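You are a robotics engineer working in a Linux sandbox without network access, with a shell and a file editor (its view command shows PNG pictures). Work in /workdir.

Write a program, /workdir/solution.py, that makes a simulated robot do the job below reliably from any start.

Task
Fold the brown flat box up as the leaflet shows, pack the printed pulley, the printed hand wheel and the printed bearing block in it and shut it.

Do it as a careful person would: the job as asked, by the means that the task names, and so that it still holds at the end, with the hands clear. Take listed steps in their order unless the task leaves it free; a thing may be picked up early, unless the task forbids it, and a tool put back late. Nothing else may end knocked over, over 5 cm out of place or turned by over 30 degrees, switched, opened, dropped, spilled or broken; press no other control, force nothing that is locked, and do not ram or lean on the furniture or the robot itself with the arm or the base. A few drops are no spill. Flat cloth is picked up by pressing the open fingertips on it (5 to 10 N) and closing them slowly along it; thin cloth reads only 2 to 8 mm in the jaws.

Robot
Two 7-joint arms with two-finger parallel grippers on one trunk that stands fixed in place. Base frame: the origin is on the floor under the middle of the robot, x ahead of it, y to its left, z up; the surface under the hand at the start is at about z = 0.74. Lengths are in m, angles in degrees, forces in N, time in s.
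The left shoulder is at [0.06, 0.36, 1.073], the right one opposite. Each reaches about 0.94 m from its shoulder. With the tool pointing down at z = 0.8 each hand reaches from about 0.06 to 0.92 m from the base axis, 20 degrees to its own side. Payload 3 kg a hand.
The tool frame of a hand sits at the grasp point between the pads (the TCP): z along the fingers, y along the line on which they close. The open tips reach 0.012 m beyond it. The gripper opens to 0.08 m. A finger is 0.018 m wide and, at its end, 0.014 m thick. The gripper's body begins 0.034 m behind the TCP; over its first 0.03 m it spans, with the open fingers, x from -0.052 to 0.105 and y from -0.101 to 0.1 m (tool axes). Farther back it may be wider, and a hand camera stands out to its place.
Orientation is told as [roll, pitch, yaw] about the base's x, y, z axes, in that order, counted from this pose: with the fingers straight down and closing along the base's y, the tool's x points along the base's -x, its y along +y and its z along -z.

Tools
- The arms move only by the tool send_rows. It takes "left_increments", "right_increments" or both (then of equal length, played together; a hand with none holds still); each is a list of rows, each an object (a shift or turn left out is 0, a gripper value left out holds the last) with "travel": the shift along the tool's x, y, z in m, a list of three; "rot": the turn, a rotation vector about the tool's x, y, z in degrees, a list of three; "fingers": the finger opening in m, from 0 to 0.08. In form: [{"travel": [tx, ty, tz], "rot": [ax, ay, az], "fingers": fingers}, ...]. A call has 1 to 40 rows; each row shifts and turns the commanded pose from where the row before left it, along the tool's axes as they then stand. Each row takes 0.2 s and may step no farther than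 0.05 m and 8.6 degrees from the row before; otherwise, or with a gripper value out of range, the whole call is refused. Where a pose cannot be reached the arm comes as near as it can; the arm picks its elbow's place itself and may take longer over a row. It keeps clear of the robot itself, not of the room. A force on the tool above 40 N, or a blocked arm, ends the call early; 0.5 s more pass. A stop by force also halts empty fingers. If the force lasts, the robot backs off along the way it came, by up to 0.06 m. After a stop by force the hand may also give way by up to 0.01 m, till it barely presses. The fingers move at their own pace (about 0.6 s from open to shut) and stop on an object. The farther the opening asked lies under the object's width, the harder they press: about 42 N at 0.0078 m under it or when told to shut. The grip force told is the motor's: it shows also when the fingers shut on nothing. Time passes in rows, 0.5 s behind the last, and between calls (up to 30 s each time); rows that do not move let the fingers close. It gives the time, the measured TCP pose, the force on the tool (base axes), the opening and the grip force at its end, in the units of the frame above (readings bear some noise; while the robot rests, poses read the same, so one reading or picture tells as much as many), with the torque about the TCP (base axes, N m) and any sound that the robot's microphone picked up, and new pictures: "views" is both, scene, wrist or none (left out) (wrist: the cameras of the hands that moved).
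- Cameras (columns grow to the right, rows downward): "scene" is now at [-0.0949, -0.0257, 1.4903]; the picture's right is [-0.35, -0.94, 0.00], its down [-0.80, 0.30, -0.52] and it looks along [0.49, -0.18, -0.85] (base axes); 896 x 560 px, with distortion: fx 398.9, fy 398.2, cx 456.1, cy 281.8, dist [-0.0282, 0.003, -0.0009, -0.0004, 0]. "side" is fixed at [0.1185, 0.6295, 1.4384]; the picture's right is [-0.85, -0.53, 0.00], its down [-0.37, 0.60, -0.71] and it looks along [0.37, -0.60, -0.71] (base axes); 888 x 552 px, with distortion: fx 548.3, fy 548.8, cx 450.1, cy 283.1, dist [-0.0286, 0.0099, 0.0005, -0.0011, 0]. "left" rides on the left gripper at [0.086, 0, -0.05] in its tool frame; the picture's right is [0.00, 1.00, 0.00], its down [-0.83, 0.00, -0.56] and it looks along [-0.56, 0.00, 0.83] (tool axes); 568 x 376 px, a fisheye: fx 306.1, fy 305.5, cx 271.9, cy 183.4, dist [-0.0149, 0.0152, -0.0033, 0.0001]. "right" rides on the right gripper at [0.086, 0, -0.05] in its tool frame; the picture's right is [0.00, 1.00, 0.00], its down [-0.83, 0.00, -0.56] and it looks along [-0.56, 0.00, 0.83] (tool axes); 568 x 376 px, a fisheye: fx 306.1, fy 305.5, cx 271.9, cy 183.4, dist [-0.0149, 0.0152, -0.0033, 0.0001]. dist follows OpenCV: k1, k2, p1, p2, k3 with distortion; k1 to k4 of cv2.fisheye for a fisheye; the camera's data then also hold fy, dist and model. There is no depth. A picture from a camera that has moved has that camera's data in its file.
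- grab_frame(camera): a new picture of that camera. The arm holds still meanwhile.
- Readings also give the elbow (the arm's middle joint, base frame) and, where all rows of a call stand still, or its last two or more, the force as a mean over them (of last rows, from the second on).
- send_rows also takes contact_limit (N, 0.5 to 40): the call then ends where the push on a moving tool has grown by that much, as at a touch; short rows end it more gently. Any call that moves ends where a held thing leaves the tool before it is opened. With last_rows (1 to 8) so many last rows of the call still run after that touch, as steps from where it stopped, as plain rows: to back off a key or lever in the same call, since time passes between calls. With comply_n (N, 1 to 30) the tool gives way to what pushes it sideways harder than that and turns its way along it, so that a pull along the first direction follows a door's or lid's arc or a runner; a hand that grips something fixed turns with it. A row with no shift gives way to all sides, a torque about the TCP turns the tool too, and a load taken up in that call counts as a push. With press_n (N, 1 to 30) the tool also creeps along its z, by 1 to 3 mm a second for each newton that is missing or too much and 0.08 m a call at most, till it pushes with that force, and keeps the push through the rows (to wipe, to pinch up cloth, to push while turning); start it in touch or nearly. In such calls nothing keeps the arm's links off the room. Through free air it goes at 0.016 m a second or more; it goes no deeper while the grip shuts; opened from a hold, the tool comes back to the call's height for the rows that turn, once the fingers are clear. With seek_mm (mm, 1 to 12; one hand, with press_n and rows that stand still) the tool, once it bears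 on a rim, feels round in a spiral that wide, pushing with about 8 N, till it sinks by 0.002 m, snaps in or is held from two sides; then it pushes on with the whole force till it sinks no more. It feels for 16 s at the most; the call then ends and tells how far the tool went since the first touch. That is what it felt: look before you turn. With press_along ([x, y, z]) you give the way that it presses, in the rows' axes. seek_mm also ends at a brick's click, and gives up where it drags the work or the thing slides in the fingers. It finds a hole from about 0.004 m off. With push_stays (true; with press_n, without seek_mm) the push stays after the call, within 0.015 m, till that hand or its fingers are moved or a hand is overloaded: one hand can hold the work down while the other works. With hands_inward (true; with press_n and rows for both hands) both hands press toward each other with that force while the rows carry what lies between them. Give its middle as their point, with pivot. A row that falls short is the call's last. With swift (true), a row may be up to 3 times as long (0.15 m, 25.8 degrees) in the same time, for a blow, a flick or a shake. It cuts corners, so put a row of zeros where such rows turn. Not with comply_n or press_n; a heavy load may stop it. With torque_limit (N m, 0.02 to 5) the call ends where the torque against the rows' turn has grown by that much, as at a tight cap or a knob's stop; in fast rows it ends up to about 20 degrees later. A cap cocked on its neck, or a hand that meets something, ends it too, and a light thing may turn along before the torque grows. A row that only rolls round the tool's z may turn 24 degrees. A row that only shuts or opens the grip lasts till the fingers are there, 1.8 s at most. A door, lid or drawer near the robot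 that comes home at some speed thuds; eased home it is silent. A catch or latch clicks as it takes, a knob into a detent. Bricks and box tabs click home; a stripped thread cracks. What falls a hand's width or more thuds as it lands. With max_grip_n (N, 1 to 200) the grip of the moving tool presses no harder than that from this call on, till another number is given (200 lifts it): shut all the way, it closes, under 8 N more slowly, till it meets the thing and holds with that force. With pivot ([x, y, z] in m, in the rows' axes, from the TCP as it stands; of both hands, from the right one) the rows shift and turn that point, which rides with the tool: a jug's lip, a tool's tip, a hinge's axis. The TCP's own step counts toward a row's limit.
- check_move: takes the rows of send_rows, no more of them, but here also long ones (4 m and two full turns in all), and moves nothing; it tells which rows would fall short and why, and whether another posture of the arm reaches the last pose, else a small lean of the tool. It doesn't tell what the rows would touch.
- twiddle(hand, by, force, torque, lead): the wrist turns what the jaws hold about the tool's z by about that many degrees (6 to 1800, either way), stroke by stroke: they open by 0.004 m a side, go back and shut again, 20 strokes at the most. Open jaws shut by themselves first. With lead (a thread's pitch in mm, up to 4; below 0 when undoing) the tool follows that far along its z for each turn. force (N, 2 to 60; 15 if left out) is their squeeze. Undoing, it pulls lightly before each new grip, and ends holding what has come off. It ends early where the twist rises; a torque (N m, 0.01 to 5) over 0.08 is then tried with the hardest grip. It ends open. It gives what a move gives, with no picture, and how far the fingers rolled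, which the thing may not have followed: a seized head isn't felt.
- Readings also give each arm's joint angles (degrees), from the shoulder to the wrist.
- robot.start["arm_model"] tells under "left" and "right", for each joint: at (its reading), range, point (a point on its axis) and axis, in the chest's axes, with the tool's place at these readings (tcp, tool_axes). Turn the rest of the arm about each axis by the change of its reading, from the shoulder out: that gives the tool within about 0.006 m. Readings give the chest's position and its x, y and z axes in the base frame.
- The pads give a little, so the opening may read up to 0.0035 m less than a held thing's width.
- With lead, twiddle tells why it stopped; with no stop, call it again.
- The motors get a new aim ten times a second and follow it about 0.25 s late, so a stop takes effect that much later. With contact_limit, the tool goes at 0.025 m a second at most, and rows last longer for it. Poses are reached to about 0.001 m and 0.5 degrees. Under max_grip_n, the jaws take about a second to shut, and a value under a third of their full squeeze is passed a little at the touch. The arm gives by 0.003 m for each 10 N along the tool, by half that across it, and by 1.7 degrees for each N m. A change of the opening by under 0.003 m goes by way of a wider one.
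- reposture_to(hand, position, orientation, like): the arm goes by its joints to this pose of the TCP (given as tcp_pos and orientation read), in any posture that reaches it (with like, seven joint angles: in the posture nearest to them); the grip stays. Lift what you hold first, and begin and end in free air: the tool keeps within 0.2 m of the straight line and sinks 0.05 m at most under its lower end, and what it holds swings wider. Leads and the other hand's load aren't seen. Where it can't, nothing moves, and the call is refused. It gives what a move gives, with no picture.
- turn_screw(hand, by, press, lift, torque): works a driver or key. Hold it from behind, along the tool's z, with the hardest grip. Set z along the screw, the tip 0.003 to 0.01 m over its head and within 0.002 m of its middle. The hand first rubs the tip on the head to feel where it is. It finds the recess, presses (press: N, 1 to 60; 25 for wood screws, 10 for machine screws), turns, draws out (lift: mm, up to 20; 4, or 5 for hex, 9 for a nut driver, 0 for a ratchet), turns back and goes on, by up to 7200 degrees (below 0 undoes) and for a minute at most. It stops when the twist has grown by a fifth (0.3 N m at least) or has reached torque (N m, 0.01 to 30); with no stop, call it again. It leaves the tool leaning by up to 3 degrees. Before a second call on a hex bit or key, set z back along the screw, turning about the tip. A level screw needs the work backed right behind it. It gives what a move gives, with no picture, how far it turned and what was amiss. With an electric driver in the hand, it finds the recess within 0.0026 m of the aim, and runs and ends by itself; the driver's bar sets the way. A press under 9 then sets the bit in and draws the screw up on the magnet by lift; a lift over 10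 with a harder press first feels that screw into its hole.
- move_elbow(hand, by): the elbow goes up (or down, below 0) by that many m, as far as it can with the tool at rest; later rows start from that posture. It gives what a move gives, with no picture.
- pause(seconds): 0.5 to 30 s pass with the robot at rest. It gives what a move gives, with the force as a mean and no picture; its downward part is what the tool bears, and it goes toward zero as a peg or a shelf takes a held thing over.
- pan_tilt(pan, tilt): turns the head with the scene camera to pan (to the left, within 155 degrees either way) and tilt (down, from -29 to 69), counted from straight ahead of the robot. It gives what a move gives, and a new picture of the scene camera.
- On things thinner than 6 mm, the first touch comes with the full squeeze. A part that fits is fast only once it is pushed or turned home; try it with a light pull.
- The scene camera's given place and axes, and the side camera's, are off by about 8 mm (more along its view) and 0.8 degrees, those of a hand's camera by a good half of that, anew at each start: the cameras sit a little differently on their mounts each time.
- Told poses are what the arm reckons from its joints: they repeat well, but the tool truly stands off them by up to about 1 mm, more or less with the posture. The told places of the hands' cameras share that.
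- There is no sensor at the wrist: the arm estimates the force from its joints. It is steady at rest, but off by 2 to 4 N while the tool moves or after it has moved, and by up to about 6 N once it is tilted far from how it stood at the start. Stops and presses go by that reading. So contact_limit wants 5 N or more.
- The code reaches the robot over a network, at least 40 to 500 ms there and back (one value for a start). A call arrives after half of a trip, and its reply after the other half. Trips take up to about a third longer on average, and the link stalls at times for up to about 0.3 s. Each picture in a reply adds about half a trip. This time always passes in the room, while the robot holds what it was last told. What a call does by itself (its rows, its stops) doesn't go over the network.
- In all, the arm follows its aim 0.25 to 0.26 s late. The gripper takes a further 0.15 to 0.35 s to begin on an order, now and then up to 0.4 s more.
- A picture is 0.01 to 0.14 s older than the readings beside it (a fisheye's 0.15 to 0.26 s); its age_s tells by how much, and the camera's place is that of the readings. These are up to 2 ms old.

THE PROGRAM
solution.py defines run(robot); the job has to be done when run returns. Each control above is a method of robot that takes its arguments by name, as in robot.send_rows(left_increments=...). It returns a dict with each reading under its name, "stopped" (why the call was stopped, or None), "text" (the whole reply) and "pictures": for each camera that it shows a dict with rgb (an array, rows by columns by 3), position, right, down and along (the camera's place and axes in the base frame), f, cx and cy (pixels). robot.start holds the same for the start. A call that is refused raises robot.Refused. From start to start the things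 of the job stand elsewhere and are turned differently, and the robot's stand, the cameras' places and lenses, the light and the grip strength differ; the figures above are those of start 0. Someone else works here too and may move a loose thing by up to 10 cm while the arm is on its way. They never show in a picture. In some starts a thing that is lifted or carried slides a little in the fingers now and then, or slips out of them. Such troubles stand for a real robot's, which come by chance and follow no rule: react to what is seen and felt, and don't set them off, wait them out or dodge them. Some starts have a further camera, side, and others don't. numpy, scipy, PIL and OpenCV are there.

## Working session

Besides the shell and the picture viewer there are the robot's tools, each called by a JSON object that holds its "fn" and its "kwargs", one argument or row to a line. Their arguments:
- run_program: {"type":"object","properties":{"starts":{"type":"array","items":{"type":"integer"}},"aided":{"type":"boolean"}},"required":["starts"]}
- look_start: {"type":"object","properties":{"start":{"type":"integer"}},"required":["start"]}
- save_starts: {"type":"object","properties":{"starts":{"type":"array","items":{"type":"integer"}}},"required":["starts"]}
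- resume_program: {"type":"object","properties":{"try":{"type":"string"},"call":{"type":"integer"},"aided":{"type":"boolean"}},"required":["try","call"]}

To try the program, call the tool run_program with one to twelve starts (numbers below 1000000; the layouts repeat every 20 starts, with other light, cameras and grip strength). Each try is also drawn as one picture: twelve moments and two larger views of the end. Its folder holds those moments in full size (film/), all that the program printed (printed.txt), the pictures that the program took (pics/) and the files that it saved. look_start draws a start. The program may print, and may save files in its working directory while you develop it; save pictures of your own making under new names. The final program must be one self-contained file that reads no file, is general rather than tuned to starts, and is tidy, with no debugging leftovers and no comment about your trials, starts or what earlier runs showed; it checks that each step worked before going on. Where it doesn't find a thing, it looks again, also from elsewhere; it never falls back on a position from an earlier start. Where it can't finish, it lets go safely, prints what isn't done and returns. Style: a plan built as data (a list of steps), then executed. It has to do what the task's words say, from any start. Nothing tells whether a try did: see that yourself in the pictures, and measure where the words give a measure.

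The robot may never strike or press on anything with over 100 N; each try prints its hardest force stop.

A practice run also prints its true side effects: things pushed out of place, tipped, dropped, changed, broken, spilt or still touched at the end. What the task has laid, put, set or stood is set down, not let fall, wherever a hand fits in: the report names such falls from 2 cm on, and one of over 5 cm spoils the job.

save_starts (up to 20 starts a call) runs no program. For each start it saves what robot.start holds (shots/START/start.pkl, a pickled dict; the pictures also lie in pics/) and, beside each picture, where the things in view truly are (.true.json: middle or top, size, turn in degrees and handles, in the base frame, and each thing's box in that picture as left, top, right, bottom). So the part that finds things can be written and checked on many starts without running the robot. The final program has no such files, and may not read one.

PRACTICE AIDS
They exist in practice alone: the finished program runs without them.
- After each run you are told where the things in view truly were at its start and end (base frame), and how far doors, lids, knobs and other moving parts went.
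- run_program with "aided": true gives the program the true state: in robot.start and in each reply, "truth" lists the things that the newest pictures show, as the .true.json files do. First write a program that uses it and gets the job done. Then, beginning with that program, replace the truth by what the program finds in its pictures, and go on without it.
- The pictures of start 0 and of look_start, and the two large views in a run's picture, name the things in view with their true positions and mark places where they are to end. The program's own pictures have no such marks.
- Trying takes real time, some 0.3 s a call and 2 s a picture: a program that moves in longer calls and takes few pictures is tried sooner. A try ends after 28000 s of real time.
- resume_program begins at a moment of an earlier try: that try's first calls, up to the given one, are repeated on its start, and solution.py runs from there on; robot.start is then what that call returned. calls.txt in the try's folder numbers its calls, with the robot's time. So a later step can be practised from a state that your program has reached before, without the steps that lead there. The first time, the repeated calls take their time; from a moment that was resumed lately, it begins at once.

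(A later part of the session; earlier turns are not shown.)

```bash
cd /workdir; sed -n 1,420p dev/steps.py
```

```text
# ---------------------------------------------------------------- the hands, in the box's frame

CLEAR = 0.13                # finger ends at this height pass over the walls
REST = {'left': pose(0.55, 0.5, 0.96, -90), 'right': pose(0.55, -0.3, 0.96, 90)}
POSTURE = {'left': [-55, 1, 39, 133, 0, 46, -106], 'right': [-12, -1, 19, 136, 0, 45, -83]}
AWAY = {'left': 1, 'right': -1}
OTHER = {'left': 'right', 'right': 'left'}


class Panel:
    """A flat panel as one finger works on it: `crease` is the point of its crease in line with the finger."""

    def __init__(self, crease, outward, length, yaw, face=FINGER_Y):
        self.crease, self.outward = np.array(crease, float), np.array(outward, float)
        self.length, self.yaw, self.face = length, yaw, face

    def finger(self, out, up, lean=(0, 0)):
        """The hand with its foremost lower edge so far out from the crease and so high."""
        p = pose(*(self.crease + self.outward * (out + self.face)), up, self.yaw, lean)
        return raised(p, corner_drop(p))


class Hands:
    """Moves and touches that the steps are made of."""

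    def __init__(self, robot):
        self.robot, self.arms, self.box, self.gripper = robot, Arms(robot), Frame(0, 0, 0), None

    def at(self, hand):
        return self.box.into(self.arms.aim[hand])

    def reached(self, hand):
        return self.box.into(self.arms.measured(hand))

    def lag(self, hand):
        return (self.reached(hand) - self.at(hand))[:3]

    def felt(self, hand):
        force = self.arms.force(hand)
        return np.r_[force[:2] @ turn2(self.box.yaw), force[2]]

    def go(self, step=0.04, turn=8.0, options=None, **ways):
        """Moves hands along poses; tells whether a touch that was asked for ended the move.

        A jolt, or a thing that leaves the jaws, stops both hands; they take up their work again slowly, after a jolt only once."""
        ways, options, jolts = {hand: [self.box.out(p) for p in poses] for hand, poses in ways.items()}, options or {}, 0
        for _ in range(4):
            stopped = self.arms.move(ways, step, turn, **options)
            if 'out of reach' in self.arms.last['text']:
                raise Trouble('a pose is out of reach')
            if not stopped or self.arms.touched():
                return bool(stopped)
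            jolts += 'left the tool' not in stopped
            if jolts > 1:
                break
            undone, step = self.arms.undone, min(step, 0.008)
            for hand in set(HANDS) - set(ways):
                self.arms.move({hand: undone[hand]}, 0.004)
            ways = {hand: undone[hand] for hand in ways}
        raise Trouble(f'a move was cut short: {stopped}')

    def over(self, hand, goal, height=CLEAR):
        """The way up, across and down to a pose."""
        now, top = self.at(hand), max(height, goal[2])
        return [changed(now, z=max(now[2], top)), changed(goal, z=top), goal]

    def easy_yaw(self, hand, yaw):
        """Of a yaw and its opposite, the one nearer to the middle of the wrist's range, as the arm stands."""
        middle = self.at(hand)[3] - AWAY[hand] * (self.arms.joints(hand)[6] + 45)
        return middle + (yaw - middle + 90) % 180 - 90

    def rest(self, *hands):
        """Takes hands up and out of the way, and their arms back to the usual posture."""
        ways = {hand: [changed(self.at(hand), z=max(CLEAR, self.at(hand)[2])), self.box.into(REST[hand])]
                for hand in hands if np.abs(self.arms.aim[hand] - REST[hand]).max() > 1e-6}
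        if ways:
            self.go(**ways)
        self.gripper = None
        for hand in ways:
            if np.abs(self.arms.joints(hand) - POSTURE[hand]).max() > 12 or np.abs(self.lag(hand)).max() > 0.003:
                self.arms.reposture(hand, REST[hand], POSTURE[hand])

    def let_go(self):
        """Sets down what a hand carries, opens what grips, and draws both hands up."""
        for hand in HANDS:
            self.arms.settle(hand)
            gripping = hand == self.gripper and self.arms.width(hand) - self.at(hand)[6] > 0.0012
            if gripping and self.arms.width(hand) > 0.03:
                self.arms.move({hand: [self.box.out(changed(self.at(hand), z=0.01))]}, contact_limit=7)
            if gripping:
                self.arms.move({hand: [changed(self.arms.aim[hand], jaws=min(0.08, self.arms.width(hand) + 0.045))]},
                               max_grip_n=200)
        self.arms.move({hand: [raised(self.arms.aim[hand], np.clip(0.2 - self.at(hand)[2], 0.01, 0.13))] for hand in HANDS}, step=0.015)

    def loaded(self, hand, p, force):
        """Where to aim so that the hand stands at p while this force acts on it."""
        R = turn2(self.box.yaw)
        give = self.arms.give(hand, np.r_[R @ force[:2], force[2]])
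        return p - np.r_[give[:2] @ R, give[2], 0, 0, 0, 0]

    def pin(self, hand, spot, drag=(0, 0), newtons=26, level=CARD, hover=0.002):
        """Presses the card on the table and keeps on pressing; drags on it against the other hand's push."""
        want = np.r_[-np.array(drag, float), newtons]
        self.arms.settle(hand)
        self.go(**{hand: [changed(spot, z=level + corner_drop(spot) + hover)]}, step=0.02)
        idle, touch = self.felt(hand), changed(spot, z=level + 0.5 * corner_drop(spot))
        way = [touch, self.loaded(hand, touch, 0.8 * want)]
        for _ in range(4):
            self.go(**{hand: way}, step=0.004)
            lack = want - (self.felt(hand) - idle)
            if np.abs(lack).max() < 3:
                return
            way = [self.loaded(hand, way[-1], np.clip(lack, -9, 9))]
        if abs(lack[2]) > 7:
            raise Trouble('the card could not be held down')

    def feel_floor(self, hand, panel):
        """A height just clear of the table, from a light touch on the flat panel."""
        spot = panel.finger(panel.length - 0.012, 0)
        self.go(**{hand: [changed(spot, z=self.at(hand)[2]), changed(spot, z=CARD + 0.003)]}, step=0.015)
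        self.arms.settle(hand)
        for depth in (0.0015, 0.003, 0.0045):
            self.go(**{hand: [changed(spot, z=CARD - depth)]}, step=0.0015)
            top = self.reached(hand)[2]
            if top - (CARD - depth) > 0.0012:
                self.go(**{hand: [changed(spot, z=0.008)]})
                return top - CARD + 0.0009
        raise Trouble('no card under the fingers')

    def feel_rim(self, hand, panel, floor):
        """Comes down beside a panel and in until it touches; tells how far out its rim is."""
        outside = panel.length + 0.005
        self.go(**{hand: [panel.finger(outside, np.clip(self.at(hand)[2], 0.008, 0.04)), panel.finger(outside, floor + 0.0015)]},
                step=0.015)
        self.arms.settle(hand)
        self.go(**{hand: [panel.finger(outside, floor)]}, step=0.001)
        idle = self.felt(hand)
        for out in panel.length - np.arange(0, 0.0121, 0.002):
            self.go(**{hand: [panel.finger(out, floor)]}, step=0.0015)
            lag = self.lag(hand)[:2] @ panel.outward
            if lag / 0.0004 + (self.felt(hand) - idle)[:2] @ panel.outward > 5.5:
                return out + lag
        raise Trouble('the rim of a panel was not felt')

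    def bears(self, hand, panel):
        """Whether a panel holds the hand back from moving inward."""
        return (self.lag(hand) / 0.0004 + self.felt(hand))[:2] @ panel.outward > 3

    def lift_panel(self, hand, panel, floor, top=34, bite=11, hold=0):
        """Lifts a flat panel by friction on its rim, so that it keeps a small angle; tells how far off its rim lay."""
        for lower in (0, 0.0002, 0.0003, 0.0003, 0.0004, 0.0004):
            shift = self.feel_rim(hand, panel, floor - lower) - panel.length
            way = []
            for a in np.linspace(0, top, 7):
                p = panel.finger(shift + panel.length * cosd(a), floor - lower + panel.length * sind(a))
                way.append(self.loaded(hand, p, np.r_[panel.outward * bite, -0.25 * bite * (a > 0)]))
            self.go(**{hand: way}, step=0.0025)
            held = self.bears(hand, panel)
            if held and hold:
                self.arms.pause(hold)
            self.go(**{hand: [panel.finger(panel.length + 0.008, panel.length * sind(top))]}, step=0.015)
            if held:
                return shift
        raise Trouble('a panel could not be lifted')

    def sweep_panel(self, hand, panel, floor, top, reach, lean=(0, 0), start=10, hold=6, firmly=False):
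        """Pushes a lifted panel over and holds it there until the crease has set; `firmly` presses it to its stop."""
        L = panel.length
        shift = self.feel_rim(hand, panel, floor) - L * cosd(start) if start < 20 else 0
        if abs(shift) > 0.008:
            raise Trouble('a panel is not where it was')
        way = []
        for a in np.linspace(start, top, int((top - start) / 10) + 2):
            if a < 90:
                out, up = L * cosd(a) + CARD / 2 * sind(a), np.clip(L * sind(a) - 0.008, floor + 0.001, reach)
                if start >= 20:
                    up = min(up, np.interp(a, [55, 88], [0.012, reach]))
                force = np.r_[panel.outward * np.interp(a, [20, 60], [10, 6]), np.interp(a, [20, 70], [-2, 0])]
            else:
                out, up = reach * cosd(a) + CARD / 2 * sind(a), CARD / 2 + reach * sind(a) - CARD / 2 * cosd(a)
                out -= firmly * np.interp(a, [100, top], [0, 0.005])
                force = 0.2 / reach * np.r_[panel.outward * sind(a), -cosd(a)]
            p = panel.finger(shift + out, up, np.array(lean) * np.interp(out, [0.01, 0.035], [1, 0]))
            way.append((a, self.loaded(hand, p, force)))
        self.go(**{hand: [p for a, p in way]}, step=0.007)
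        for _ in range(4 * firmly):
            if self.lag(hand)[2] < 0.005:
                self.go(**{hand: [raised(self.at(hand), -0.0025)]}, step=0.0025)
        self.arms.pause(hold)
        self.go(**{hand: [way[-1][1]]}, step=0.003)
        self.go(**{hand: [p for a, p in way[::-1] if a >= 70] + [panel.finger(L + 0.008, reach + 0.005)]}, step=0.015)

    def start_panel(self, hand, panel, top, reach, lean=(0, 0), hold=2):
        """Folds a panel that lies flat."""
        self.go(**{hand: [panel.finger(panel.length + 0.006, 0.04)]})
        floor = self.feel_floor(hand, panel)
        self.lift_panel(hand, panel, floor)
        self.sweep_panel(hand, panel, floor, top, reach, lean, hold=hold)

    def finish_panel(self, hand, panel, top, reach, lean, **how):
        """Folds on a panel that stands up a little."""
        self.go(**{hand: [panel.finger(panel.length + 0.008, 0.04), panel.finger(panel.length + 0.008, 0.01)]})
        self.sweep_panel(hand, panel, 0.004, top, reach, lean, start=25, **how)


# ---------------------------------------------------------------- looking

HEAD_AIMS = ((8, 52), (25, 45), (-15, 52))
VIEW_HEIGHT, VIEW_LEAN, VIEW_REACH, VIEW_LIMIT = 0.18, 22, 0.68, (0.8, 0.32)


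class Eyes(Hands):
    """Keeps the box's place and the angles of its panels up to date."""

    def __init__(self, robot):
        super().__init__(robot)
        self.angles, self.mounts = {}, {camera: np.zeros(6) for camera in MOUNT_SPREAD}
        self.scene, self.table, self.head, self.lost = None, None, None, False

    def picture(self, camera):
        around = (0.5, 0.1)
        if camera != 'scene':
            around = self.arms.aim[camera][:2]
            self.arms.pause(0.5)
        return Picture(camera, self.robot.grab_frame(camera=camera)['pictures'][camera], self.mounts, around)

    def view(self, target, yaw=0):
        """A picture from the right hand's camera, looking down on a place on the table from as near as it reaches."""
        ahead = turn2(yaw) @ (1, 0)
        tips = np.minimum(target + 0.027 * ahead, VIEW_LIMIT)
        wrist = tips + 0.11 * ahead - SHOULDER['right']
        back = wrist * min(0, VIEW_REACH / np.linalg.norm(wrist) - 1)
        goal = pose(*(tips + 0.45 * back), TABLE_Z + VIEW_HEIGHT, yaw, VIEW_LEAN * ahead + 110 * back, 0.08)
        self.go(right=self.over('right', self.box.into(goal)))
        return self.picture('right')

    def expect_unmoved(self):
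        """Raises if card or a part shows where the last look had bare table."""
        scene = self.picture('scene')
        fresh = np.max([scene.card()] + [6 * scene.shade(part) for part in PARTS.values()], axis=0) * self.scene.bare()
        if cv2.morphologyEx(fresh, cv2.MORPH_OPEN, np.ones((2, 2), np.uint8)).sum() > 80:
            raise Trouble('something on the table has been moved')

    def approach(self, **goals):
        """Brings hands over their work, and makes sure that all still lies as it did."""
        self.go(**{hand: self.over(hand, goal) for hand, goal in goals.items()})
        self.expect_unmoved()

    def scan(self, near, reach, turn, shapes, calibrate=False):
        """Finds the box with the scene camera, which turns elsewhere if it must."""
        self.rest(*HANDS)
        for aim in sorted(HEAD_AIMS, key=lambda aim: aim != self.head):
            if aim != self.head:
                self.head = aim
                self.arms.take(self.robot.pan_tilt(pan=aim[0], tilt=aim[1]))
            self.scene = self.picture('scene')
            box, shape = search_box(self.scene, near, reach, turn, self.angles, shapes)
            box, _, _ = fit_box([self.scene], box, {**self.angles, **shape}, dict.fromkeys(shape, 12), calibrate, (0.03, 0.02, 0.012, 0.006))
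            box, angles, share = recognise([self.scene], box, self.angles, shapes)
            if share > 0.5:
                return box, angles
        raise Trouble('the box was not found')

    def survey(self):
        """Finds the flat box, and corrects the cameras' mounts by its outline."""
        box, _ = self.scan(Frame(0.55, 0.1, 0), 0.5, 180, [{}], calibrate=True)
        box.yaw = wrap(box.yaw)
        pictures = [self.scene] + [self.view(box.point((0, 0.04)), yaw) for yaw in (180, 90, 0)]
        self.rest('right')
        self.expect_unmoved()
        self.box, _, share = fit_box(pictures, box, {}, {}, True)
        if share < 0.5:
            raise Trouble('the pictures of the box do not agree')
        self.table = Table(self.scene, self.box, {})

    def found(self):
        return self.table is not None

    def look(self, shapes=({},), at=0.0):
        """Looks at the box anew. `shapes` are the angles that the last step may have left, the likeliest first.

        The hand's camera takes a closer look at this place along the box, unless that is None."""
        reach, turn = (0.3, 60) if self.lost else (0.15, 25)
        self.lost = True
        box, angles = self.scan(self.box, reach, turn, shapes)
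        if at is not None:
            pictures = [self.scene, self.view(box.point((0, at)))]
            self.rest('right')
            self.expect_unmoved()
            box, angles, share = recognise(pictures, box, self.angles, shapes)
            if share < 0.5:
                raise Trouble('the pictures of the box do not agree')
        self.box, self.angles, self.lost = box, angles, False
        self.table = Table(self.scene, box, angles)

    def stands(self, name, usual, least):
        """Looks whether a panel stays folded up by at least this angle."""
        self.look([{name: a} for a in sorted(range(0, 111, 10), key=lambda a: abs(a - usual))],
                  at=np.mean(PANELS[name][3], axis=0)[1])
        return self.angles[name] >= least


# ---------------------------------------------------------------- the steps

# Where the box is best laid for a stretch of the work, between which bounds the arms can do that work, and which
# rectangles (x, y to x, y in the box's frame) want free table.
Stage = namedtuple('Stage', 'best low high room')
STAGES = {'side': Stage((0.46, 0.12), (0.36, 0.02), (0.5, 0.28), [(-0.075, -0.15, 0.24, 0.2), (-0.075, -0.2, 0.09, 0.31)]),
          'ears': Stage((0.46, 0.12), (0.39, 0.02), (0.5, 0.24), [(-0.075, -0.15, 0.17, 0.31), (-0.075, -0.2, 0.09, 0.31)]),
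          'wings': Stage((0.47, -0.07), (0.36, -0.09), (0.49, 0.0), [(-0.075, 0.15, 0.23, 0.36), (-0.075, -0.13, 0.11, 0.15)]),
          'lid': Stage((0.47, -0.07), (0.42, -0.09), (0.49, 0.0), [(-0.075, -0.19, 0.14, 0.4)])}
LID_REACH = FLAP_Y - END_Y
GRIP_Z = 0.01
FRONT_ROOM = (-0.022, -0.245), (0.024, -0.1)
FLOOR_HOLD = pose(-0.035, 0.048, 0.03, -90, (12, 8))


class Job(Eyes):
    def __init__(self, robot):
        super().__init__(robot)
        self.stage, self.goals, self.curled = None, [], False

    def place_for(self, stage):
        """The place with the most room, also between the front wall and the parts that still lie about."""
        best, low, high, room = STAGES[stage]
        room = [Grid(r[:2], r[2:], 0.005).xy for r in room]
        about = [place.xy for name, place in self.table.parts.items() if not self.holds(name)]

        def cost(xy):
            lack = sum(1 - ROOM.read(self.table.top, xy + points).mean() for points in room)
            return 30 * lack + 10 * crowding(np.reshape(about, (-1, 2)) - xy).sum() + np.linalg.norm(xy - best)

        return Frame(*min(Grid(low, np.add(high, 0.001), 0.01).xy.reshape(-1, 2), key=cost), 0)

    def lies_at(self, goal, within=0.02, degrees=7):
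        return np.linalg.norm(self.box.xy - goal.xy) < within and abs(wrap(self.box.yaw - goal.yaw)) < degrees

    def keep_in_place(self):
        """Slides the box back if it has strayed, unless the lid leans over it."""
        if self.lost:
            raise Trouble('the place of the box is not known')
        if self.goals and not self.lies_at(self.goals[-1], 0.045, 13) and self.opening() > 120:
            self.slide(self.stage)
            self.look()

    def slide(self, stage):
        """Takes the box by its near side and slides it to its place, turning it where it is farthest from its neighbours."""
        goal, angle = self.place_for(stage), self.angles['near side']
        self.stage, self.goals = stage, self.goals * (stage == self.stage) + [goal]
        if self.lies_at(goal):
            return
        turning = min(self.box.xy[0], goal.xy[0]), max(self.box.xy[1], goal.xy[1])
        way = [(*self.box.xy, self.box.yaw), (*turning, self.box.yaw), (*turning, goal.yaw), (*goal.xy, goal.yaw)]
        self.make_way(np.vstack([rim[0, :, :2] for a, b in zip(way, way[1:]) for place in np.linspace(a, b, 20)
                                 for rim in folded(Frame(*place), self.angles).values()]))
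        grip = pose(-SIDE_X - 0.032 * cosd(angle), -0.03, CARD / 2 + 0.032 * sind(angle), 90, (angle - 90, 0), 0.035)
        above = grip + np.array([-0.05 * cosd(angle), 0, 0.05, 0, 0, 0, 0])
        self.approach(right=above)
        self.go(right=[grip], step=0.02)
        self.grip_card('right', changed(grip, jaws=0))
        self.go(right=[self.box.into(Frame(*place).out(changed(grip, jaws=0))) for place in way[1:]], step=0.012, turn=3)
        self.box = goal
        self.go(right=[grip])
        self.go(right=[above])

    def in_place(self, stage):
        """Whether the box lies where a new look would have it, or where a second look has sent it."""
        self.look()
        return any(map(self.lies_at, [self.place_for(stage)] + self.goals[1:] * (stage == self.stage)))

    def make_way(self, points):
        """Sets aside the parts that lie at these points of the table, where the box or a hand is to go."""
        for name in PARTS:
            if name in self.table.parts and not self.holds(name) and self.table.gap(points, name) < -0.004:
                self.carry(name, self.spot_aside(name, points), 0)
                self.look(at=None)
                if name in self.table.parts and self.table.gap(points, name) < -0.004:
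                    raise Trouble(f'the {name} still lies in the way')

    def keep_free(self, low, high):
        """Makes way for a hand in a rectangle of the box's frame."""
        self.make_way(self.box.point(Grid(np.minimum(low, high), np.maximum(low, high), 0.004).xy.reshape(-1, 2)))

    def grip_card(self, hand, grip, thickness=CARD):
        self.gripper = hand
        self.go(**{hand: [grip]}, step=0.004)
        if not -0.002 < self.arms.width(hand) - thickness < 0.003:
            raise Trouble('the jaws did not close on the card as they should')

    def fold_side(self, where):
        sx, hand = ACROSS[where], {'near': 'right', 'far': 'left'}[where]
        s, holder = AWAY[hand], OTHER[hand]
        hold = pose(-sx * 0.025, -s * 0.045, 0.03, 0, (-sx * 12, -s * 18))
        middle, end = (Panel((sx * SIDE_X, s * y), (sx, 0), SIDE_L, -s * 90) for y in (0.018, 0.066))
        self.keep_free((sx * 0.13, -0.09), (sx * 0.195, 0.09))
        self.approach(**{holder: hold, hand: changed(middle.finger(SIDE_L + 0.006, 0.1), y=s * 0.05)})
        self.pin(holder, hold, (sx * 4, 0))
        if self.angles.get(where + ' side', 0) < 25:
            self.start_panel(hand, middle, 66, 0.036)
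        self.finish_panel(hand, end, 140, 0.041, (0, s * 11), hold=9, firmly=True)

    def fold_ear(self, where, end):
        """Takes an ear in the jaws and turns it about its crease."""
        sx, sy, side, top = ACROSS[where], ALONG[end], self.angles[where + ' side'], 152
        hand = 'left' if (where, end) == ('far', 'back') else 'right'
        hold = pose(0, -0.17, 0.03, 90, jaws=0.07) if hand == 'left' else pose(0.055, 0.295, 0.03, -90, (15, 12))
        up, out = np.array([sx * cosd(side), 0, sind(side)]), np.array([sx * sind(side), 0, -cosd(side)])
        root = np.array([sx * SIDE_X, sy * SIDE_Y, CARD / 2]) + 0.03 * up
        self.go(**{OTHER[hand]: self.over(OTHER[hand], hold),
                   hand: self.over(hand, pose(*root[:2], CLEAR, self.at(hand)[3], jaws=0.03))})
        first = self.easy_yaw(hand, 90 + sx * sy * top / 2) - sx * sy * top / 2

        def grip(a, jaws, lift=0.0):
            p = root + 0.045 * (np.array([0, sy * cosd(a), 0]) - out * sind(a)) + lift * up
            return pose(*p, first + sx * sy * a, (sx * (90 - side), 0), jaws)

        start = max(0, self.angles.get(f'{where} {end} ear', 0))
        self.approach(**{hand: grip(start, 0.03, 0.05)})
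```

```bash
cd /workdir; sed -n 420,800p dev/steps.py
```

```text
        self.approach(**{hand: grip(start, 0.03, 0.05)})
        self.pin(OTHER[hand], hold, newtons=24)
        self.arms.settle(hand)
        self.go(**{hand: [grip(start, 0.03)]}, step=0.02)
        self.grip_card(hand, grip(start, 0.001))
        self.go(**{hand: [grip(a, 0.001) for a in np.linspace(start, top, 20)[1:]]}, turn=8.2)
        self.arms.pause(5)
        self.go(**{hand: [grip(a, 0.001) for a in np.linspace(top, 92, 9)[1:]]})
        self.go(**{hand: [grip(92, 0.025)]})
        self.go(**{hand: [grip(92, 0.025, 0.055)]}, step=0.02)

    def raise_front(self):
        front = Panel((0, -END_Y), (0, -1), FRONT_L, 0)
        self.keep_free(*FRONT_ROOM)
        self.approach(left=FLOOR_HOLD, right=front.finger(FRONT_L - 0.012, 0.06))
        self.pin('left', FLOOR_HOLD, (0, -3))
        floor = self.feel_floor('right', front)
        shift = self.lift_panel('right', front, floor, top=28, hold=3)
        self.go(right=[front.finger(FRONT_L + 0.005, 0.01), front.finger(FRONT_L + 0.005, floor + 0.0015)], step=0.015)
        self.arms.settle('right')
        self.go(right=[front.finger(FRONT_L + 0.004, floor), pusher(0, floor, shift)], step=0.0015)
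        self.go(right=[pusher(a, floor, shift) for a in (5, 10, 15, 20, 25, 30, 40, 50, 60, 70, 80, 90)], step=0.005)
        self.arms.pause(4)
        self.go(right=[pusher(a, floor, shift) for a in (75, 60, 45, 35)] + [front.finger(FRONT_L + 0.005, 0.07)], step=0.015)

    def roll_front(self):
        """Rolls the front wall's inner half over the ears and down to the floor, and presses its tabs into their slots."""
        self.keep_free(*FRONT_ROOM)
        if self.front_doubled():
            self.approach(right=roller(-0.0695, 0.08, 0, 0.04))
        else:
            self.curl_front()
            self.double_front()
        self.latch_front()

    def curl_front(self):
        """Folds the wall's top over. It presses the ears down, which stands the sides upright; easing off lets them slip under it."""
        start, hook = min(30, self.angles['front'] - 15), roller(-0.165, 0.068, 40, 0.05)
        self.approach(left=FLOOR_HOLD, right=hook if self.curled else changed(pusher(start, jaws=0.024), y=-0.235))
        self.pin('left', FLOOR_HOLD, (0, -3))
        self.arms.settle('right')
        if self.curled:
            way = [(-0.058, 0.068, 40, 0.05)]
        else:
            self.go(right=[pusher(a, jaws=0.024) for a in np.linspace(start, 100, 8)], step=0.006)
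            way = [(-0.077, 0.074, 28, 0.036), (-0.07, 0.068, 40, 0.046)]
        self.curled = True
        for spot in way + [(-0.079, 0.062, 42, 0.024), (-0.079, 0.05, 40, 0.023), (-0.079, 0.056, 40, 0.023), (-0.078, 0.048, 36, 0.023)]:
            self.go(right=[roller(*spot)], step=0.005)

    def double_front(self):
        """Wipes the inner wall down and pinches it to the outer one; the arm helps the jaws by pulling against the held lid."""
        hold = pose(0, 0.2, 0.03, -90, (15, 0))
        self.go(left=self.over('left', hold))
        self.pin('left', hold, (0, 3), 28)
        for spot in ((-0.0625, 0.047, 25, 0.036), (-0.06, 0.038, 12, 0.036), (-0.0586, 0.026, 0, 0.036), (-0.0635, 0.0135, 0, 0.031)):
            if self.lag('right')[2] > 0.009:
                raise Trouble('the inner wall sits on the ears')
            self.go(right=[roller(*spot)], step=0.004)
        self.gripper = 'right'
        self.go(right=[roller(-0.071, 0.0145, 0, 0.023), roller(-0.078, 0.0145, 0, 0.016), roller(-0.0895, 0.0145)], step=0.002)
        for pull in (0.004, 0.008, 0.012, 0.015):
            if self.arms.width('right') > 0.0105:
                self.go(right=[roller(-0.0895 - pull, 0.015)], step=0.002)
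                self.arms.pause(2)
        self.go(right=[roller(-0.0895, 0.0145)], step=0.004)
        self.rest('left')

    def latch_front(self):
        """With the doubled wall between the jaws, presses on it with the palm until the tabs click; then with the finger ends."""
        pinch, top, clicks = roller(-0.0895, 0.0145), pose(0, -0.088, 0.1, 90), self.arms.clicks
        if self.at('right')[2] > 0.03:
            self.go(right=[changed(pinch, jaws=0.04)], step=0.02)
        self.grip_card('right', pinch, 3 * CARD)
        self.go(right=[pinch], options={'max_grip_n': 6})
        for z in (0.002, -0.001, -0.003, -0.005, -0.006):
            if self.arms.clicks < clicks + 2 and self.felt('right')[2] < 29:
                self.go(right=[changed(pinch, z=z)], step=0.002)
                self.arms.pause(2)
        self.go(right=[changed(pinch, z=0.007)], step=0.004)
        self.go(right=[changed(pinch, z=0.007, jaws=0.05)], options={'max_grip_n': 200})
        self.go(right=[changed(pinch, z=0.1, jaws=0.05), top, changed(top, z=0.06)], step=0.02)
        self.go(right=[changed(top, z=0.044)], step=0.002)
        self.arms.pause(3)
        self.go(right=[changed(top, z=0.07)], step=0.01)

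    def front_raised(self):
        self.look([{'front': f, 'top': t} for t in (0, 25, 50) for f in range(60, -1, -10)], at=-0.12)
        return self.angles['front'] > 22

    def front_locked(self):
        self.look([{'front': f, 'top': 90, 'inner': 90} for f in (90, 80, 70)]
                  + [{'front': f, 'top': t, 'inner': i} for t, i in ((50, 0), (25, 0), (0, 0), (50, 40)) for f in range(90, -1, -10)], at=-0.07)
        return self.front_doubled() and self.arms.clicks >= 2

    def front_doubled(self):
        return self.angles['front'] > 82 and self.angles['top'] + self.angles.get('inner', 0) > 145

    def holds(self, name, gap=-0.02):
        """Whether a part lies in the box, this far from its walls."""
        place = self.table.parts.get(name)
        return bool(place) and (np.abs(self.box.local(place.point(outline_of(PARTS[name])))) < (0.085 - gap, 0.084 - gap)).all()

    def locate(self, name):
        """A part's place: from the scene camera or else from the hand's, which looks round the box for it."""
        if name in self.table.parts:
            return self.table.parts[name]
        for spot in ((0, 0), (0.12, -0.25), (-0.06, -0.25), (0.2, 0), (0, 0.25)):
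            target = self.box.point(spot)
            place = find_part(self.view(target), PARTS[name], Grid(target - 0.25, target + 0.25, 0.002))
            if place:
                return place
        raise Trouble(f'the {name} was not found')

    def grip_for(self, name, place):
        """A grip across a part with room for the fingers; close to the shoulder the wrist leans away from it."""
        part, inside = PARTS[name], np.abs(self.box.local(place.xy)).max() < SIDE_X
        jaws = min(0.08, part.width + (0.014 if inside else 0.028))
        fingers = np.array([(x, s * (jaws / 2 + y)) for x in (-FINGER_X, 0, FINGER_X) for y in np.linspace(0, FINGER_Y, 3) for s in (-1, 1)])
        card = np.vstack([rim[0] for rim in folded(self.box, self.angles).values()])
        walls = card[card[:, 2] > TABLE_Z + 0.008, :2]

        def merit(yaw):
            points = Frame(*place.xy, self.box.yaw + yaw).point(fingers)
            room = min(self.table.room(points, name), np.linalg.norm(points[:, None] - walls, axis=2).min(initial=1) - 0.004, 0.012)
            return room + 0.01 * ROOM.read(self.table.top, points).mean() - 0.00005 * abs(yaw)

        yaws = range(-60, 121, 15) if part.length == part.width else [(place.yaw - self.box.yaw + 60) % 180 - 60]
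        yaw, radial = max(yaws, key=merit), self.box.local(place.xy) - self.box.local(SHOULDER['right'])
        ahead = turn2(yaw) @ (1, 0)
        lean = np.interp(np.linalg.norm(radial), [0.28, 0.35], [13, 0]) * (ahead @ radial > 0)
        return pose(*self.box.local(place.xy), GRIP_Z + CARD * inside, yaw, lean * ahead, jaws)

    def spot_for(self, name):
        """A part's own place in the box, or the nearest one that is free for it and the fingers."""
        part = PARTS[name]
        points = np.vstack([outline_of(part), [(x, s * (part.width / 2 + 0.02)) for x in (-FINGER_X, FINGER_X) for s in (-1, 1)]])

        def merit(xy):
            room = min(self.table.room(self.box.point(xy + points), name), 0.08 - np.abs(xy + points).max(), 0.004)
            return room - 0.02 * np.linalg.norm(xy - part.place)

        return max(Grid((-0.05, -0.05), (0.051, 0.051), 0.004).xy.reshape(-1, 2), key=merit)

    def spot_aside(self, name, points):
        """The nearest spot on the table that is well clear of its edge, the other parts, these points and the folding."""
        around = 0.045 * CIRCLE
        spots = [xy for xy in Grid((0.3, -0.45), (0.76, 0.1), 0.01).xy.reshape(-1, 2)
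                 if 0.37 < np.linalg.norm(xy - SHOULDER['right']) < 0.72 and ROOM.read(self.table.top, xy + around).all()
                 and self.table.room(xy, name) > 0.055 and np.linalg.norm(points - xy, axis=1).min() > 0.05]
        if not spots:
            raise Trouble(f'there is no free spot for the {name}')
        return self.box.local(min(spots, key=lambda xy: np.linalg.norm(xy - self.table.parts[name].xy)
                                  + 10 * sum(crowding(place.local(xy)) for place in [self.box] + self.goals[-1:])))

    def pack(self, name):
        self.carry(name, self.spot_for(name), CARD)

    def carry(self, name, spot, level):
        """Picks a part up and sets it down at a spot of the box's frame."""
        part, place = PARTS[name], self.locate(name)
        for _ in range(4):
            grip = self.grip_for(name, place)
            self.go(right=self.over('right', changed(grip, z=0.062), 0.1))
            seen = find_part(self.picture('right'), part, Grid(place.xy - 0.15, place.xy + 0.15, 0.001))
            if not seen:
                raise Trouble(f'the {name} is gone from under the hand')
            moved, place = np.linalg.norm(seen.xy - place.xy), seen
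            if moved < 0.015:
                break
        else:
            raise Trouble(f'the {name} does not lie still')
        grip = self.grip_for(name, place)
        self.go(right=[changed(grip, z=0.062), changed(grip, z=0.032)], step=0.02)
        if self.go(right=[grip], step=0.005, options={'contact_limit': 8}):
            raise Trouble(f'the fingers met something beside the {name}')
        down = pose(*spot, GRIP_Z + level - 0.0005, 0, (np.hypot(*grip[4:6]), 0))
        self.gripper = 'right'
        across = np.linspace(changed(grip, jaws=0), down, 10)
        across[:, 2] = np.interp(np.abs(across[:, :2]).max(axis=1), [0.16, 0.22], [0.078, 0.045])
        for way, step in (([changed(grip, jaws=0)], 0.01), ([changed(grip, z=0.025, jaws=0)], 0.004), (across, 0.025), ([changed(down, z=0.036)], 0.02)):
            self.go(right=way, step=step)
            if abs(self.arms.width('right') - part.width) > 0.008:
                raise Trouble(f'the {name} is not in the jaws')
        self.go(right=[down], step=0.004, options={'contact_limit': 7})
        opened = changed(self.at('right'), jaws=self.arms.width('right') + 0.012)
        self.go(right=[opened])
        self.go(right=[changed(opened, z=0.09)], step=0.025)

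    def packed(self, *names):
        """Looks from above whether these parts lie in the box, clear of its walls."""
        self.look(at=None)
        above = self.view(self.box.xy)
        for name, part in PARTS.items():
            place = find_part(above, part, Grid(self.box.xy - 0.12, self.box.xy + 0.12, 0.001))
            if place and np.abs(self.box.local(place.xy)).max() < SIDE_X:
                self.table.parts[name] = place
        return all(self.holds(name, 0.005) for name in names)

    def repack(self):
        """Packs anew what has shifted against a wall or out of the box."""
        for _ in range(len(PARTS) + 1):
            if self.packed(*PARTS):
                return self.rest('right')
            self.pack(next(name for name in PARTS if not self.holds(name, 0.005)))
        raise Trouble('a part does not lie clear of the walls')

    def fold_far_wing(self):
        hold, wing = pose(-0.018, 0.205, 0.03, 90, (-18, -8)), Panel((WING_X, 0.276), (1, 0), WING_L, -90)
        self.approach(right=hold, left=changed(wing.finger(WING_L + 0.006, 0.1), y=0.33))
        self.pin('right', hold, (5, 0))
        if self.angles.get('far wing', 0) < 25:
            self.start_panel('left', wing, 156, 0.034, (0, 14), hold=6)
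        else:
            self.finish_panel('left', wing, 160, 0.034, (0, 14))

    def fold_near_wing(self):
        near, wide = pose(0.014, 0.285, 0.03, 0, (14, 18)), pose(0.03, 0.302, 0.03, 0, (14, 18))
        wing, flat = Panel((-WING_X, 0.212), (-1, 0), WING_L, 90), self.angles.get('near wing', 0) < 25
        self.approach(left=near if flat else wide, right=changed(wing.finger(WING_L + 0.006, 0.1), y=0.18))
        if flat:
            self.pin('left', near, (-5, 0))
            self.start_panel('right', wing, 68, 0.03)
            self.go(left=[changed(near, z=0.015), changed(wide, z=0.015)], step=0.015)
        self.pin('left', wide, (-3, 0), 28)
        self.finish_panel('right', wing, 162, 0.035, (0, -18))

    def fold_flap(self):
        """Folds the flap only so far that it keeps some spring, with which it holds the lid shut."""
        hold = pose(0.025, 0.207, 0.03, 90, (0, -5))
        lifted, pushed = Panel((-0.028, FLAP_Y), (0, 1), FLAP_L, 0), Panel((0, FLAP_Y), (0, 1), FLAP_L, -90, FINGER_X)
        flat = self.angles.get('flap', 0) < 25
        start = (lifted if flat else pushed).finger(FLAP_L + 0.008, 0.06)
        self.approach(right=hold, left=start)
        self.pin('right', hold, (0, 4))
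        if flat:
            floor = self.feel_floor('left', lifted)
            self.lift_panel('left', lifted, floor)
            self.go(left=[changed(start, y=start[1] + 0.02, z=0.1), pushed.finger(FLAP_L + 0.02, 0.1), pushed.finger(FLAP_L + 0.008, 0.03)])
            self.sweep_panel('left', pushed, floor + 0.001, 114, 0.032, (0, 20))
        else:
            self.finish_panel('left', pushed, 116, 0.032, (0, 20))

    def opening(self):
        return 180 - self.angles.get('back', 0) - self.angles.get('lid', 0)

    def shut(self):
        """Shuts the lid from as far open as it stands, with the box held down by its front wall."""
        opening, hold = self.opening(), pose(0, -0.0845, 0.08, 90, (0, -35))
        if opening > 168:
            self.repack()
        self.approach(right=hold if opening > 40 else changed(hold, y=-0.15),
                      left=self.flap_grip(0, 0.036, 0.065) if opening > 168 else raised(leaner(FLAP_Y + 0.01, 0.06, 32), 0.07))
        if opening > 40:
            self.pin('right', hold, (0, 2), 23, WALL + 0.003, 0.003)
        if opening > 168:
            self.raise_lid()
        if opening > 40 and self.angles.get('lid', 0) > 30:
            self.prop_back()
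        else:
            self.lean_lid()
        self.tuck_flap()

    def flap_grip(self, a, jaws, up=0.022):
        """The hand on the flap, so far from its crease, while the lid is raised by this angle."""
        lean = 90 - self.angles['flap'] - 0.72 * a
        return pose(0, END_Y + LID_REACH * cosd(a) + up * sind(lean), CARD / 2 + LID_REACH * sind(a) + up * cosd(lean), 0, (0, lean), jaws)

    def raise_lid(self):
        """Takes the flap and swings the back wall up until it keeps an angle."""
        grip = self.flap_grip
        self.arms.settle('left')
        self.go(left=[grip(0, 0.036)], step=0.02)
        self.grip_card('left', grip(0, 0))
        for top in (18, 36, 54, 72):
            self.go(left=[grip(top - a, 0) for a in (12, 6, 0)], step=0.015)
            if self.felt('right')[2] < 10 or self.reached('right')[2] < WALL:
                self.go(left=[grip(a, 0) for a in range(top, -1, -6)], step=0.015)
                raise Trouble('the box has slipped from under the hand')
        self.arms.pause(3)
        self.go(left=[grip(a, 0) for a in np.linspace(72, 26, 5)[1:]], step=0.025)
        self.go(left=[grip(26, 0.036)])
        self.go(left=[grip(26, 0.036, 0.065)])

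    def lean_lid(self):
        """Pushes the lid from behind until the back wall stands and the lid leans over the box."""
        def swing(a, jaws):
            return leaner(END_Y + LID_REACH * cosd(a), LID_REACH * sind(a) - np.interp(a, [50, 90], [0.008, 0.03]),
                          np.interp(a, [40, 90], [32, 42]), jaws)

        behind = leaner(FLAP_Y + 0.01, 0.06, 32)
        self.go(left=[changed(behind, z=self.at('left')[2]), behind])
        self.go(left=[swing(a, 0) for a in (18, 24, 30, 36, 43, 50, 60)], step=0.012)
        self.go(left=[swing(60, jaws) for jaws in np.arange(0.01, 0.081, 0.01)] + [swing(a, 0.08) for a in (70, 80, 90)], step=0.012)
        self.go(left=[leaner(END_Y - r * cosd(a) + CARD / 2 * sind(a), WALL + r * sind(a) + CARD / 2 * cosd(a), 44, 0.08)
                      for a, r in ((80, 0.13), (70, 0.115), (60, 0.1), (50, 0.09), (45, 0.085))], step=0.008)
        self.go(left=[astride(40)], step=0.005)

    def prop_back(self):
        """Stands the back wall up under a lid that is creased already, and puts the open hand astride the two."""
        back = Panel((0, END_Y), (0, 1), WALL, -90, FINGER_X)
        start = back.finger(WALL + 0.02, 0.03, (0, 22))
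        self.go(left=[changed(start, y=0.25, z=CLEAR), changed(start, y=0.2), start])
        self.go(left=[back.finger(0.038 * cosd(a) + CARD / 2, 0.038 * sind(a), (0, 22)) for a in range(40, 91, 10)], step=0.005)
        self.go(left=[pose(0, END_Y + 0.016, 0.043, -45, (0, 28)), leaner(END_Y + CARD / 2, 0.05, 35), leaner(END_Y - 0.005, 0.06, 42)],
                step=0.005, turn=5)
        self.go(left=[leaner(END_Y - 0.005 - jaws * cosd(45), 0.06 + jaws * sind(45), 45, jaws) for jaws in np.arange(0.01, 0.081, 0.01)]
                + [astride(40)], step=0.005)

    def tuck_flap(self):
        """Lowers the lid while the other hand pushes the flap in behind the front wall."""
        def lower(angles, newtons, **ways):
            self.go(left=[self.loaded('left', astride(a), np.array([0, 0.5, newtons])) for a in angles], **ways, step=0.003, turn=1.2)

        now = self.at('right')
        self.go(right=[raised(now, 0.012), changed(now, y=-0.15, z=0.07)], step=0.02)
        self.arms.settle('right')
        for _ in range(3):
            self.go(right=[tucker(-0.125, 0.04, 30)], step=0.015)
            self.go(right=[tucker(-END_Y - CARD / 2, 0.04, 30)], step=0.004)
            lower((33, 26), 3)
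            self.go(right=[tucker(-0.115, 0.04, 30), tucker(-0.118, 0.078)], step=0.008)
            lower((19,), 3)
            self.go(right=[tucker(-0.1, 0.078), tucker(-0.088, 0.069), tucker(-0.078, 0.065)], step=0.003)
            lower((16, 12), 5)
            lower((8,), 5, right=[tucker(-0.0805, 0.065), tucker(-0.083, 0.065)])
            self.go(right=[tucker(-0.125, 0.065)], step=0.01)
            lower((4, 0, -2), 6)
            if self.reached('left')[2] < astride(1)[2]:
                break
            lower((4, 12, 20, 30, 40), 0)
        else:
            raise Trouble('the flap did not go in')
        self.arms.pause(6)
        self.go(left=[raised(self.at('left'), 0.012)], step=0.002)
        self.go(left=[raised(self.at('left'), 0.08)], step=0.015)

    def is_shut(self):
        self.look([{'back': 90, 'lid': a, 'flap': 90} for a in (90, 85, 80, 70, 60, 45, 30, 15)]
                  + [{'back': b, 'lid': a} for b in range(80, -1, -10) for a in (60, 45, 30, 15, 0)], at=None)
        return self.angles['back'] > 80 and self.opening() < 4


def crowding(xy):
    """How far a part at these places in the box's frame reaches into the room that the folding needs."""
    x, y = np.moveaxis(xy, -1, 0)
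    return np.maximum(0, y + np.interp(np.abs(x), [0.05, 0.07, 0.115, 0.135, 0.17, 0.2], [0.28, 0.24, 0.24, 0.18, 0.18, -1]))


def roller(y, z, lean=0, jaws=0.0):
    """The hand at the front wall, with the lower edge of its inner pad at y, z."""
    return pose(0, y - jaws / 2 * cosd(lean), z - jaws / 2 * sind(lean), 0, (0, -lean), jaws)


def pusher(a, floor=0.0, shift=0.0, jaws=0.0):
    """The hand under the front wall's rim while the wall rises to this angle."""
    r, lean = shift + np.interp(a, [0, 20, 45, 60, 100], [0.105, 0.101, 0.095, 0.092, 0.089]), np.interp(a, [30, 90], [0, 25])
    return roller(-END_Y - r * cosd(a) - FINGER_Y * cosd(lean), floor + r * sind(a) - FINGER_Y * sind(lean), lean, jaws)


def leaner(y, z, lean, jaws=0.0):
    """The hand behind the lid, with the lower outer edge of its foremost finger at y, z."""
    span = FINGER_Y + jaws / 2
    return pose(0, y + span * cosd(lean), z - span * sind(lean), 0, (0, lean), jaws)


def tucker(y, z, lean=20):
    """The hand before the front wall, with the foremost edge of its shut fingers at y, z."""
    return pose(0, y - FINGER_X * cosd(lean), z - FINGER_X * sind(lean), 90, (0, -lean))


def astride(a, low=0.04):
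    """The open hand with one finger behind the back wall and the other on the lid, which stands open by this angle."""
    back = np.array([END_Y + CARD / 2, low])
    hinge = np.array([END_Y + CARD / 2 * sind(a), WALL + CARD / 2 * cosd(a)])
    along = np.array([-cosd(a), sind(a)])
    ahead = (back - hinge) @ along
    front = hinge + along * (ahead + np.sqrt(0.08 ** 2 - (back - hinge) @ (back - hinge) + ahead ** 2))
    return pose(0, *(back + front) / 2, 0, (0, np.degrees(np.arctan2(front[1] - back[1], back[0] - front[0]))), 0.08)
```

```bash
cd /workdir; ls -la --time-style=full-iso runs/056_start96 | head -20; ls -ld --time-style=full-iso runs/056*; cat dev/show.sh; dev/show.sh 056_start96 | tail -60
```

```text
total 45948
drwxr-xr-x  4 agent agent   12288 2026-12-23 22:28:19.411800105 +0000 .
drwxr-xr-x 87 agent agent    4096 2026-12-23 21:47:17.279696256 +0000 ..
-rw-r--r--  1 agent agent   14123 1970-01-01 00:00:00.000000000 +0000 calls.txt
drwxr-xr-x  2 agent agent    4096 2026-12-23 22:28:19.355800102 +0000 film
-rw-r--r--  1 agent agent 1537729 1970-01-01 00:00:00.000000000 +0000 film.png
-rw-r--r--  1 agent agent   48975 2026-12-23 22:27:42.244172339 +0000 log.txt
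drwxr-xr-x  2 agent agent   12288 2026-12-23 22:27:38.948851002 +0000 pics
-rw-r--r--  1 agent agent     928 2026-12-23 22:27:42.244172339 +0000 printed.txt
-rw-r--r--  1 agent agent   79487 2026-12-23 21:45:57.240981473 +0000 solution.py
-rw-r--r--  1 agent agent   23238 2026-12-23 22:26:19.115795031 +0000 state.jsonl
-rw-r--r--  1 agent agent  489131 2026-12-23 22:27:42.244172339 +0000 text.txt
-rw-r--r--  1 agent agent    4549 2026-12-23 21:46:11.216811619 +0000 v005_scene.pkl
-rw-r--r--  1 agent agent  636667 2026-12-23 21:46:11.211693469 +0000 v005_scene.png
-rw-r--r--  1 agent agent    5362 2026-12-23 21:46:18.069344510 +0000 v008_right.pkl
-rw-r--r--  1 agent agent  246649 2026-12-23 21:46:18.063693758 +0000 v008_right.png
-rw-r--r--  1 agent agent    5362 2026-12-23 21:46:25.747646462 +0000 v011_right.pkl
-rw-r--r--  1 agent agent  237452 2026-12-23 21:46:25.743694082 +0000 v011_right.png
-rw-r--r--  1 agent agent    5413 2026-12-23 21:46:33.602266090 +0000 v014_right.pkl
-rw-r--r--  1 agent agent  238354 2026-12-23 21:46:33.599694414 +0000 v014_right.png
drwxr-xr-x 4 agent agent  4096 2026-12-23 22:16:22.583769870 +0000 runs/056_start43
drwxr-xr-x 4 agent agent  4096 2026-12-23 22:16:20.879769798 +0000 runs/056_start47
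drwxr-xr-x 4 agent agent  4096 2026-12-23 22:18:50.047776090 +0000 runs/056_start48
drwxr-xr-x 4 agent agent  4096 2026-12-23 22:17:26.563772569 +0000 runs/056_start75
drwxr-xr-x 4 agent agent  4096 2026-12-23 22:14:35.487765353 +0000 runs/056_start78
drwxr-xr-x 4 agent agent 12288 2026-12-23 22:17:52.339773656 +0000 runs/056_start90
drwxr-xr-x 4 agent agent 12288 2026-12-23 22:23:38.311788248 +0000 runs/056_start91
drwxr-xr-x 4 agent agent 12288 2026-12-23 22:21:52.543783787 +0000 runs/056_start92
drwxr-xr-x 4 agent agent 12288 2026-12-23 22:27:50.639798891 +0000 runs/056_start93
drwxr-xr-x 4 agent agent  4096 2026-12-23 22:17:57.407773870 +0000 runs/056_start94
drwxr-xr-x 4 agent agent 12288 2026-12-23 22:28:19.411800105 +0000 runs/056_start96
drwxr-xr-x 4 agent agent  4096 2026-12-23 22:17:34.027772883 +0000 runs/056_start99
#!/bin/bash
# show.sh RUN[_startN]... : step summary (F=1: only failures) ; show.sh -v RUN[_startN] FROM TO : all moves between two calls
cd /workdir
if [ "$1" = -v ]; then awk -v a=$3 -v b=$4 '/^ *>?c[0-9]+/{n=$1; gsub(/[^0-9]/,"",n)} n+0>=a&&n+0<=b' runs/$2*/log.txt | sed 's/^  //; s/ t[0-9]* / /; s/stopped in row.*its limit at//; s/(the readings are[^|]*//' | cut -c1-${W:-200}; exit; fi
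for r in "$@"; do for d in runs/${r}*; do echo "== $d"; awk '/^>/{c=$1; next} /^</{$1=c; print; next} /^!/{print; next} /heard: [^c]/{print}' $d/log.txt | sed 's/fold the //; s/ sh\([01]\)/ \1/; s/a move was cut short: stopped in//; s/the force on the tool passed its limit//' | { [ -n "$F" ] && grep -v " ok " || cat; } | cut -c1-${W:-150}; grep -A12 Traceback $d/printed.txt | tail -6; done; done
== runs/056_start96
>c0 ok find the flat box 0.95 (0.441 0.070 -8) err[-0 3] 0.2
>c17 ok near side up 0.91 (0.440 0.069 -6) err[0 3] -0.0 Ls=85/85
>c62 ok make room for the far side 0.91 (0.459 0.121 0) err[0 3] -0.4
>c77 ok far side up 0.91 (0.452 0.123 6) err[1 3] 0.1 Rs=85/84
>c127 ok make room for the ears 0.91 (0.452 0.123 6) err[1 3] 0.1
>c135 ok near front ear in 0.95 (0.450 0.123 6) err[1 2] 0.0 Lfe=91/90
>c158 ok far front ear in 0.95 (0.450 0.122 6) err[1 2] -0.4 Rfe=92/89
>c179 ok near back ear in 0.94 (0.452 0.121 7) err[0 3] 0.2 Lbe=90/88
>c201 ok far back ear in 0.94 (0.451 0.120 7) err[0 3] 0.0 Rbe=88/88
>c224 ok raise the front wall 0.97 (0.450 0.122 7) err[1 2] -0.3
>c261 ok roll the front wall over and lock it 0.97 (0.451 0.119 8) err[1 2] -0.6 top=74/88
>c307 ok pack the pulley 0.98 (0.451 0.119 8) err[0 2] -0.6 top=74/88 part [-40 26] true [-40 27 13]
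>c325 ok pack the hand wheel 0.99 (0.451 0.119 8) err[1 2] -0.6 top=73/88 part [42 25] true [40 26 13]
>c343 ok pack the bearing block 0.98 (0.451 0.119 8) err[1 2] -0.6 top=73/88 part [1 -32] true [1 -30 13]
>c362 ok make room for the wings 0.97 (0.470 -0.069 0) err[-1 2] -0.5 top=73/88
>c377 ok far wing in 0.97 (0.476 -0.070 2) err[-1 3] -0.4 top=72/88 Rw=94/94
>c416 ok near wing in 0.96 (0.494 -0.070 6) err[-1 2] -0.0 top=72/88 Lw=91/91
>c466 ok make room for the lid 0.96 (0.470 -0.070 0) err[-0 2] -0.3 top=72/88
>c481 ok flap in 0.97 (0.470 -0.070 0) err[-1 2] -0.4 top=71/87 flap=65/65
>c511 FAIL raise the back wall and shut the lid 0.85 (0.468 -0.074 0) err[-1 2] -0.4 top=71/87 flap=65/-22 bw=54/86
! raise the back wall and shut the lid:  row 5 (left hand):  at 42 N (the readings are from after the stop); the commanded pose is now the measured on
>c575 FAIL raise the back wall and shut the lid 0.64 (0.475 -0.118 -2) err[-1 2] -0.1 top=71/87 flap=67/-23 lid=37/54
! raise the back wall and shut the lid:  row 3 (right hand):  at 54 N (the readings are from after the stop); the commanded pose is now the measured o
>c591 FAIL raise the back wall and shut the lid 0.89 (0.486 -0.169 -1) err[-2 2] 0.4 top=71/88 flap=67/-23
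! raise the back wall and shut the lid:  row 6 (left hand):  at 46 N (the readings are from after the stop); the commanded pose is now the measured on
>c611 FAIL raise the back wall and shut the lid 0.76 (0.492 -0.207 -4) err[-2 3] 0.1 top=71/90 flap=67/-23 lid=40/54
! raise the back wall and shut the lid:  row 6 (left hand):  at 44 N (the readings are from after the stop); the commanded pose is now the measured on
>c626 FAIL raise the back wall and shut the lid 0.76 (0.498 -0.233 -8) err[-2 4] -0.2 top=71/90 flap=67/-23 lid=43/56
! Not done: raise the back wall and shut the lid
```

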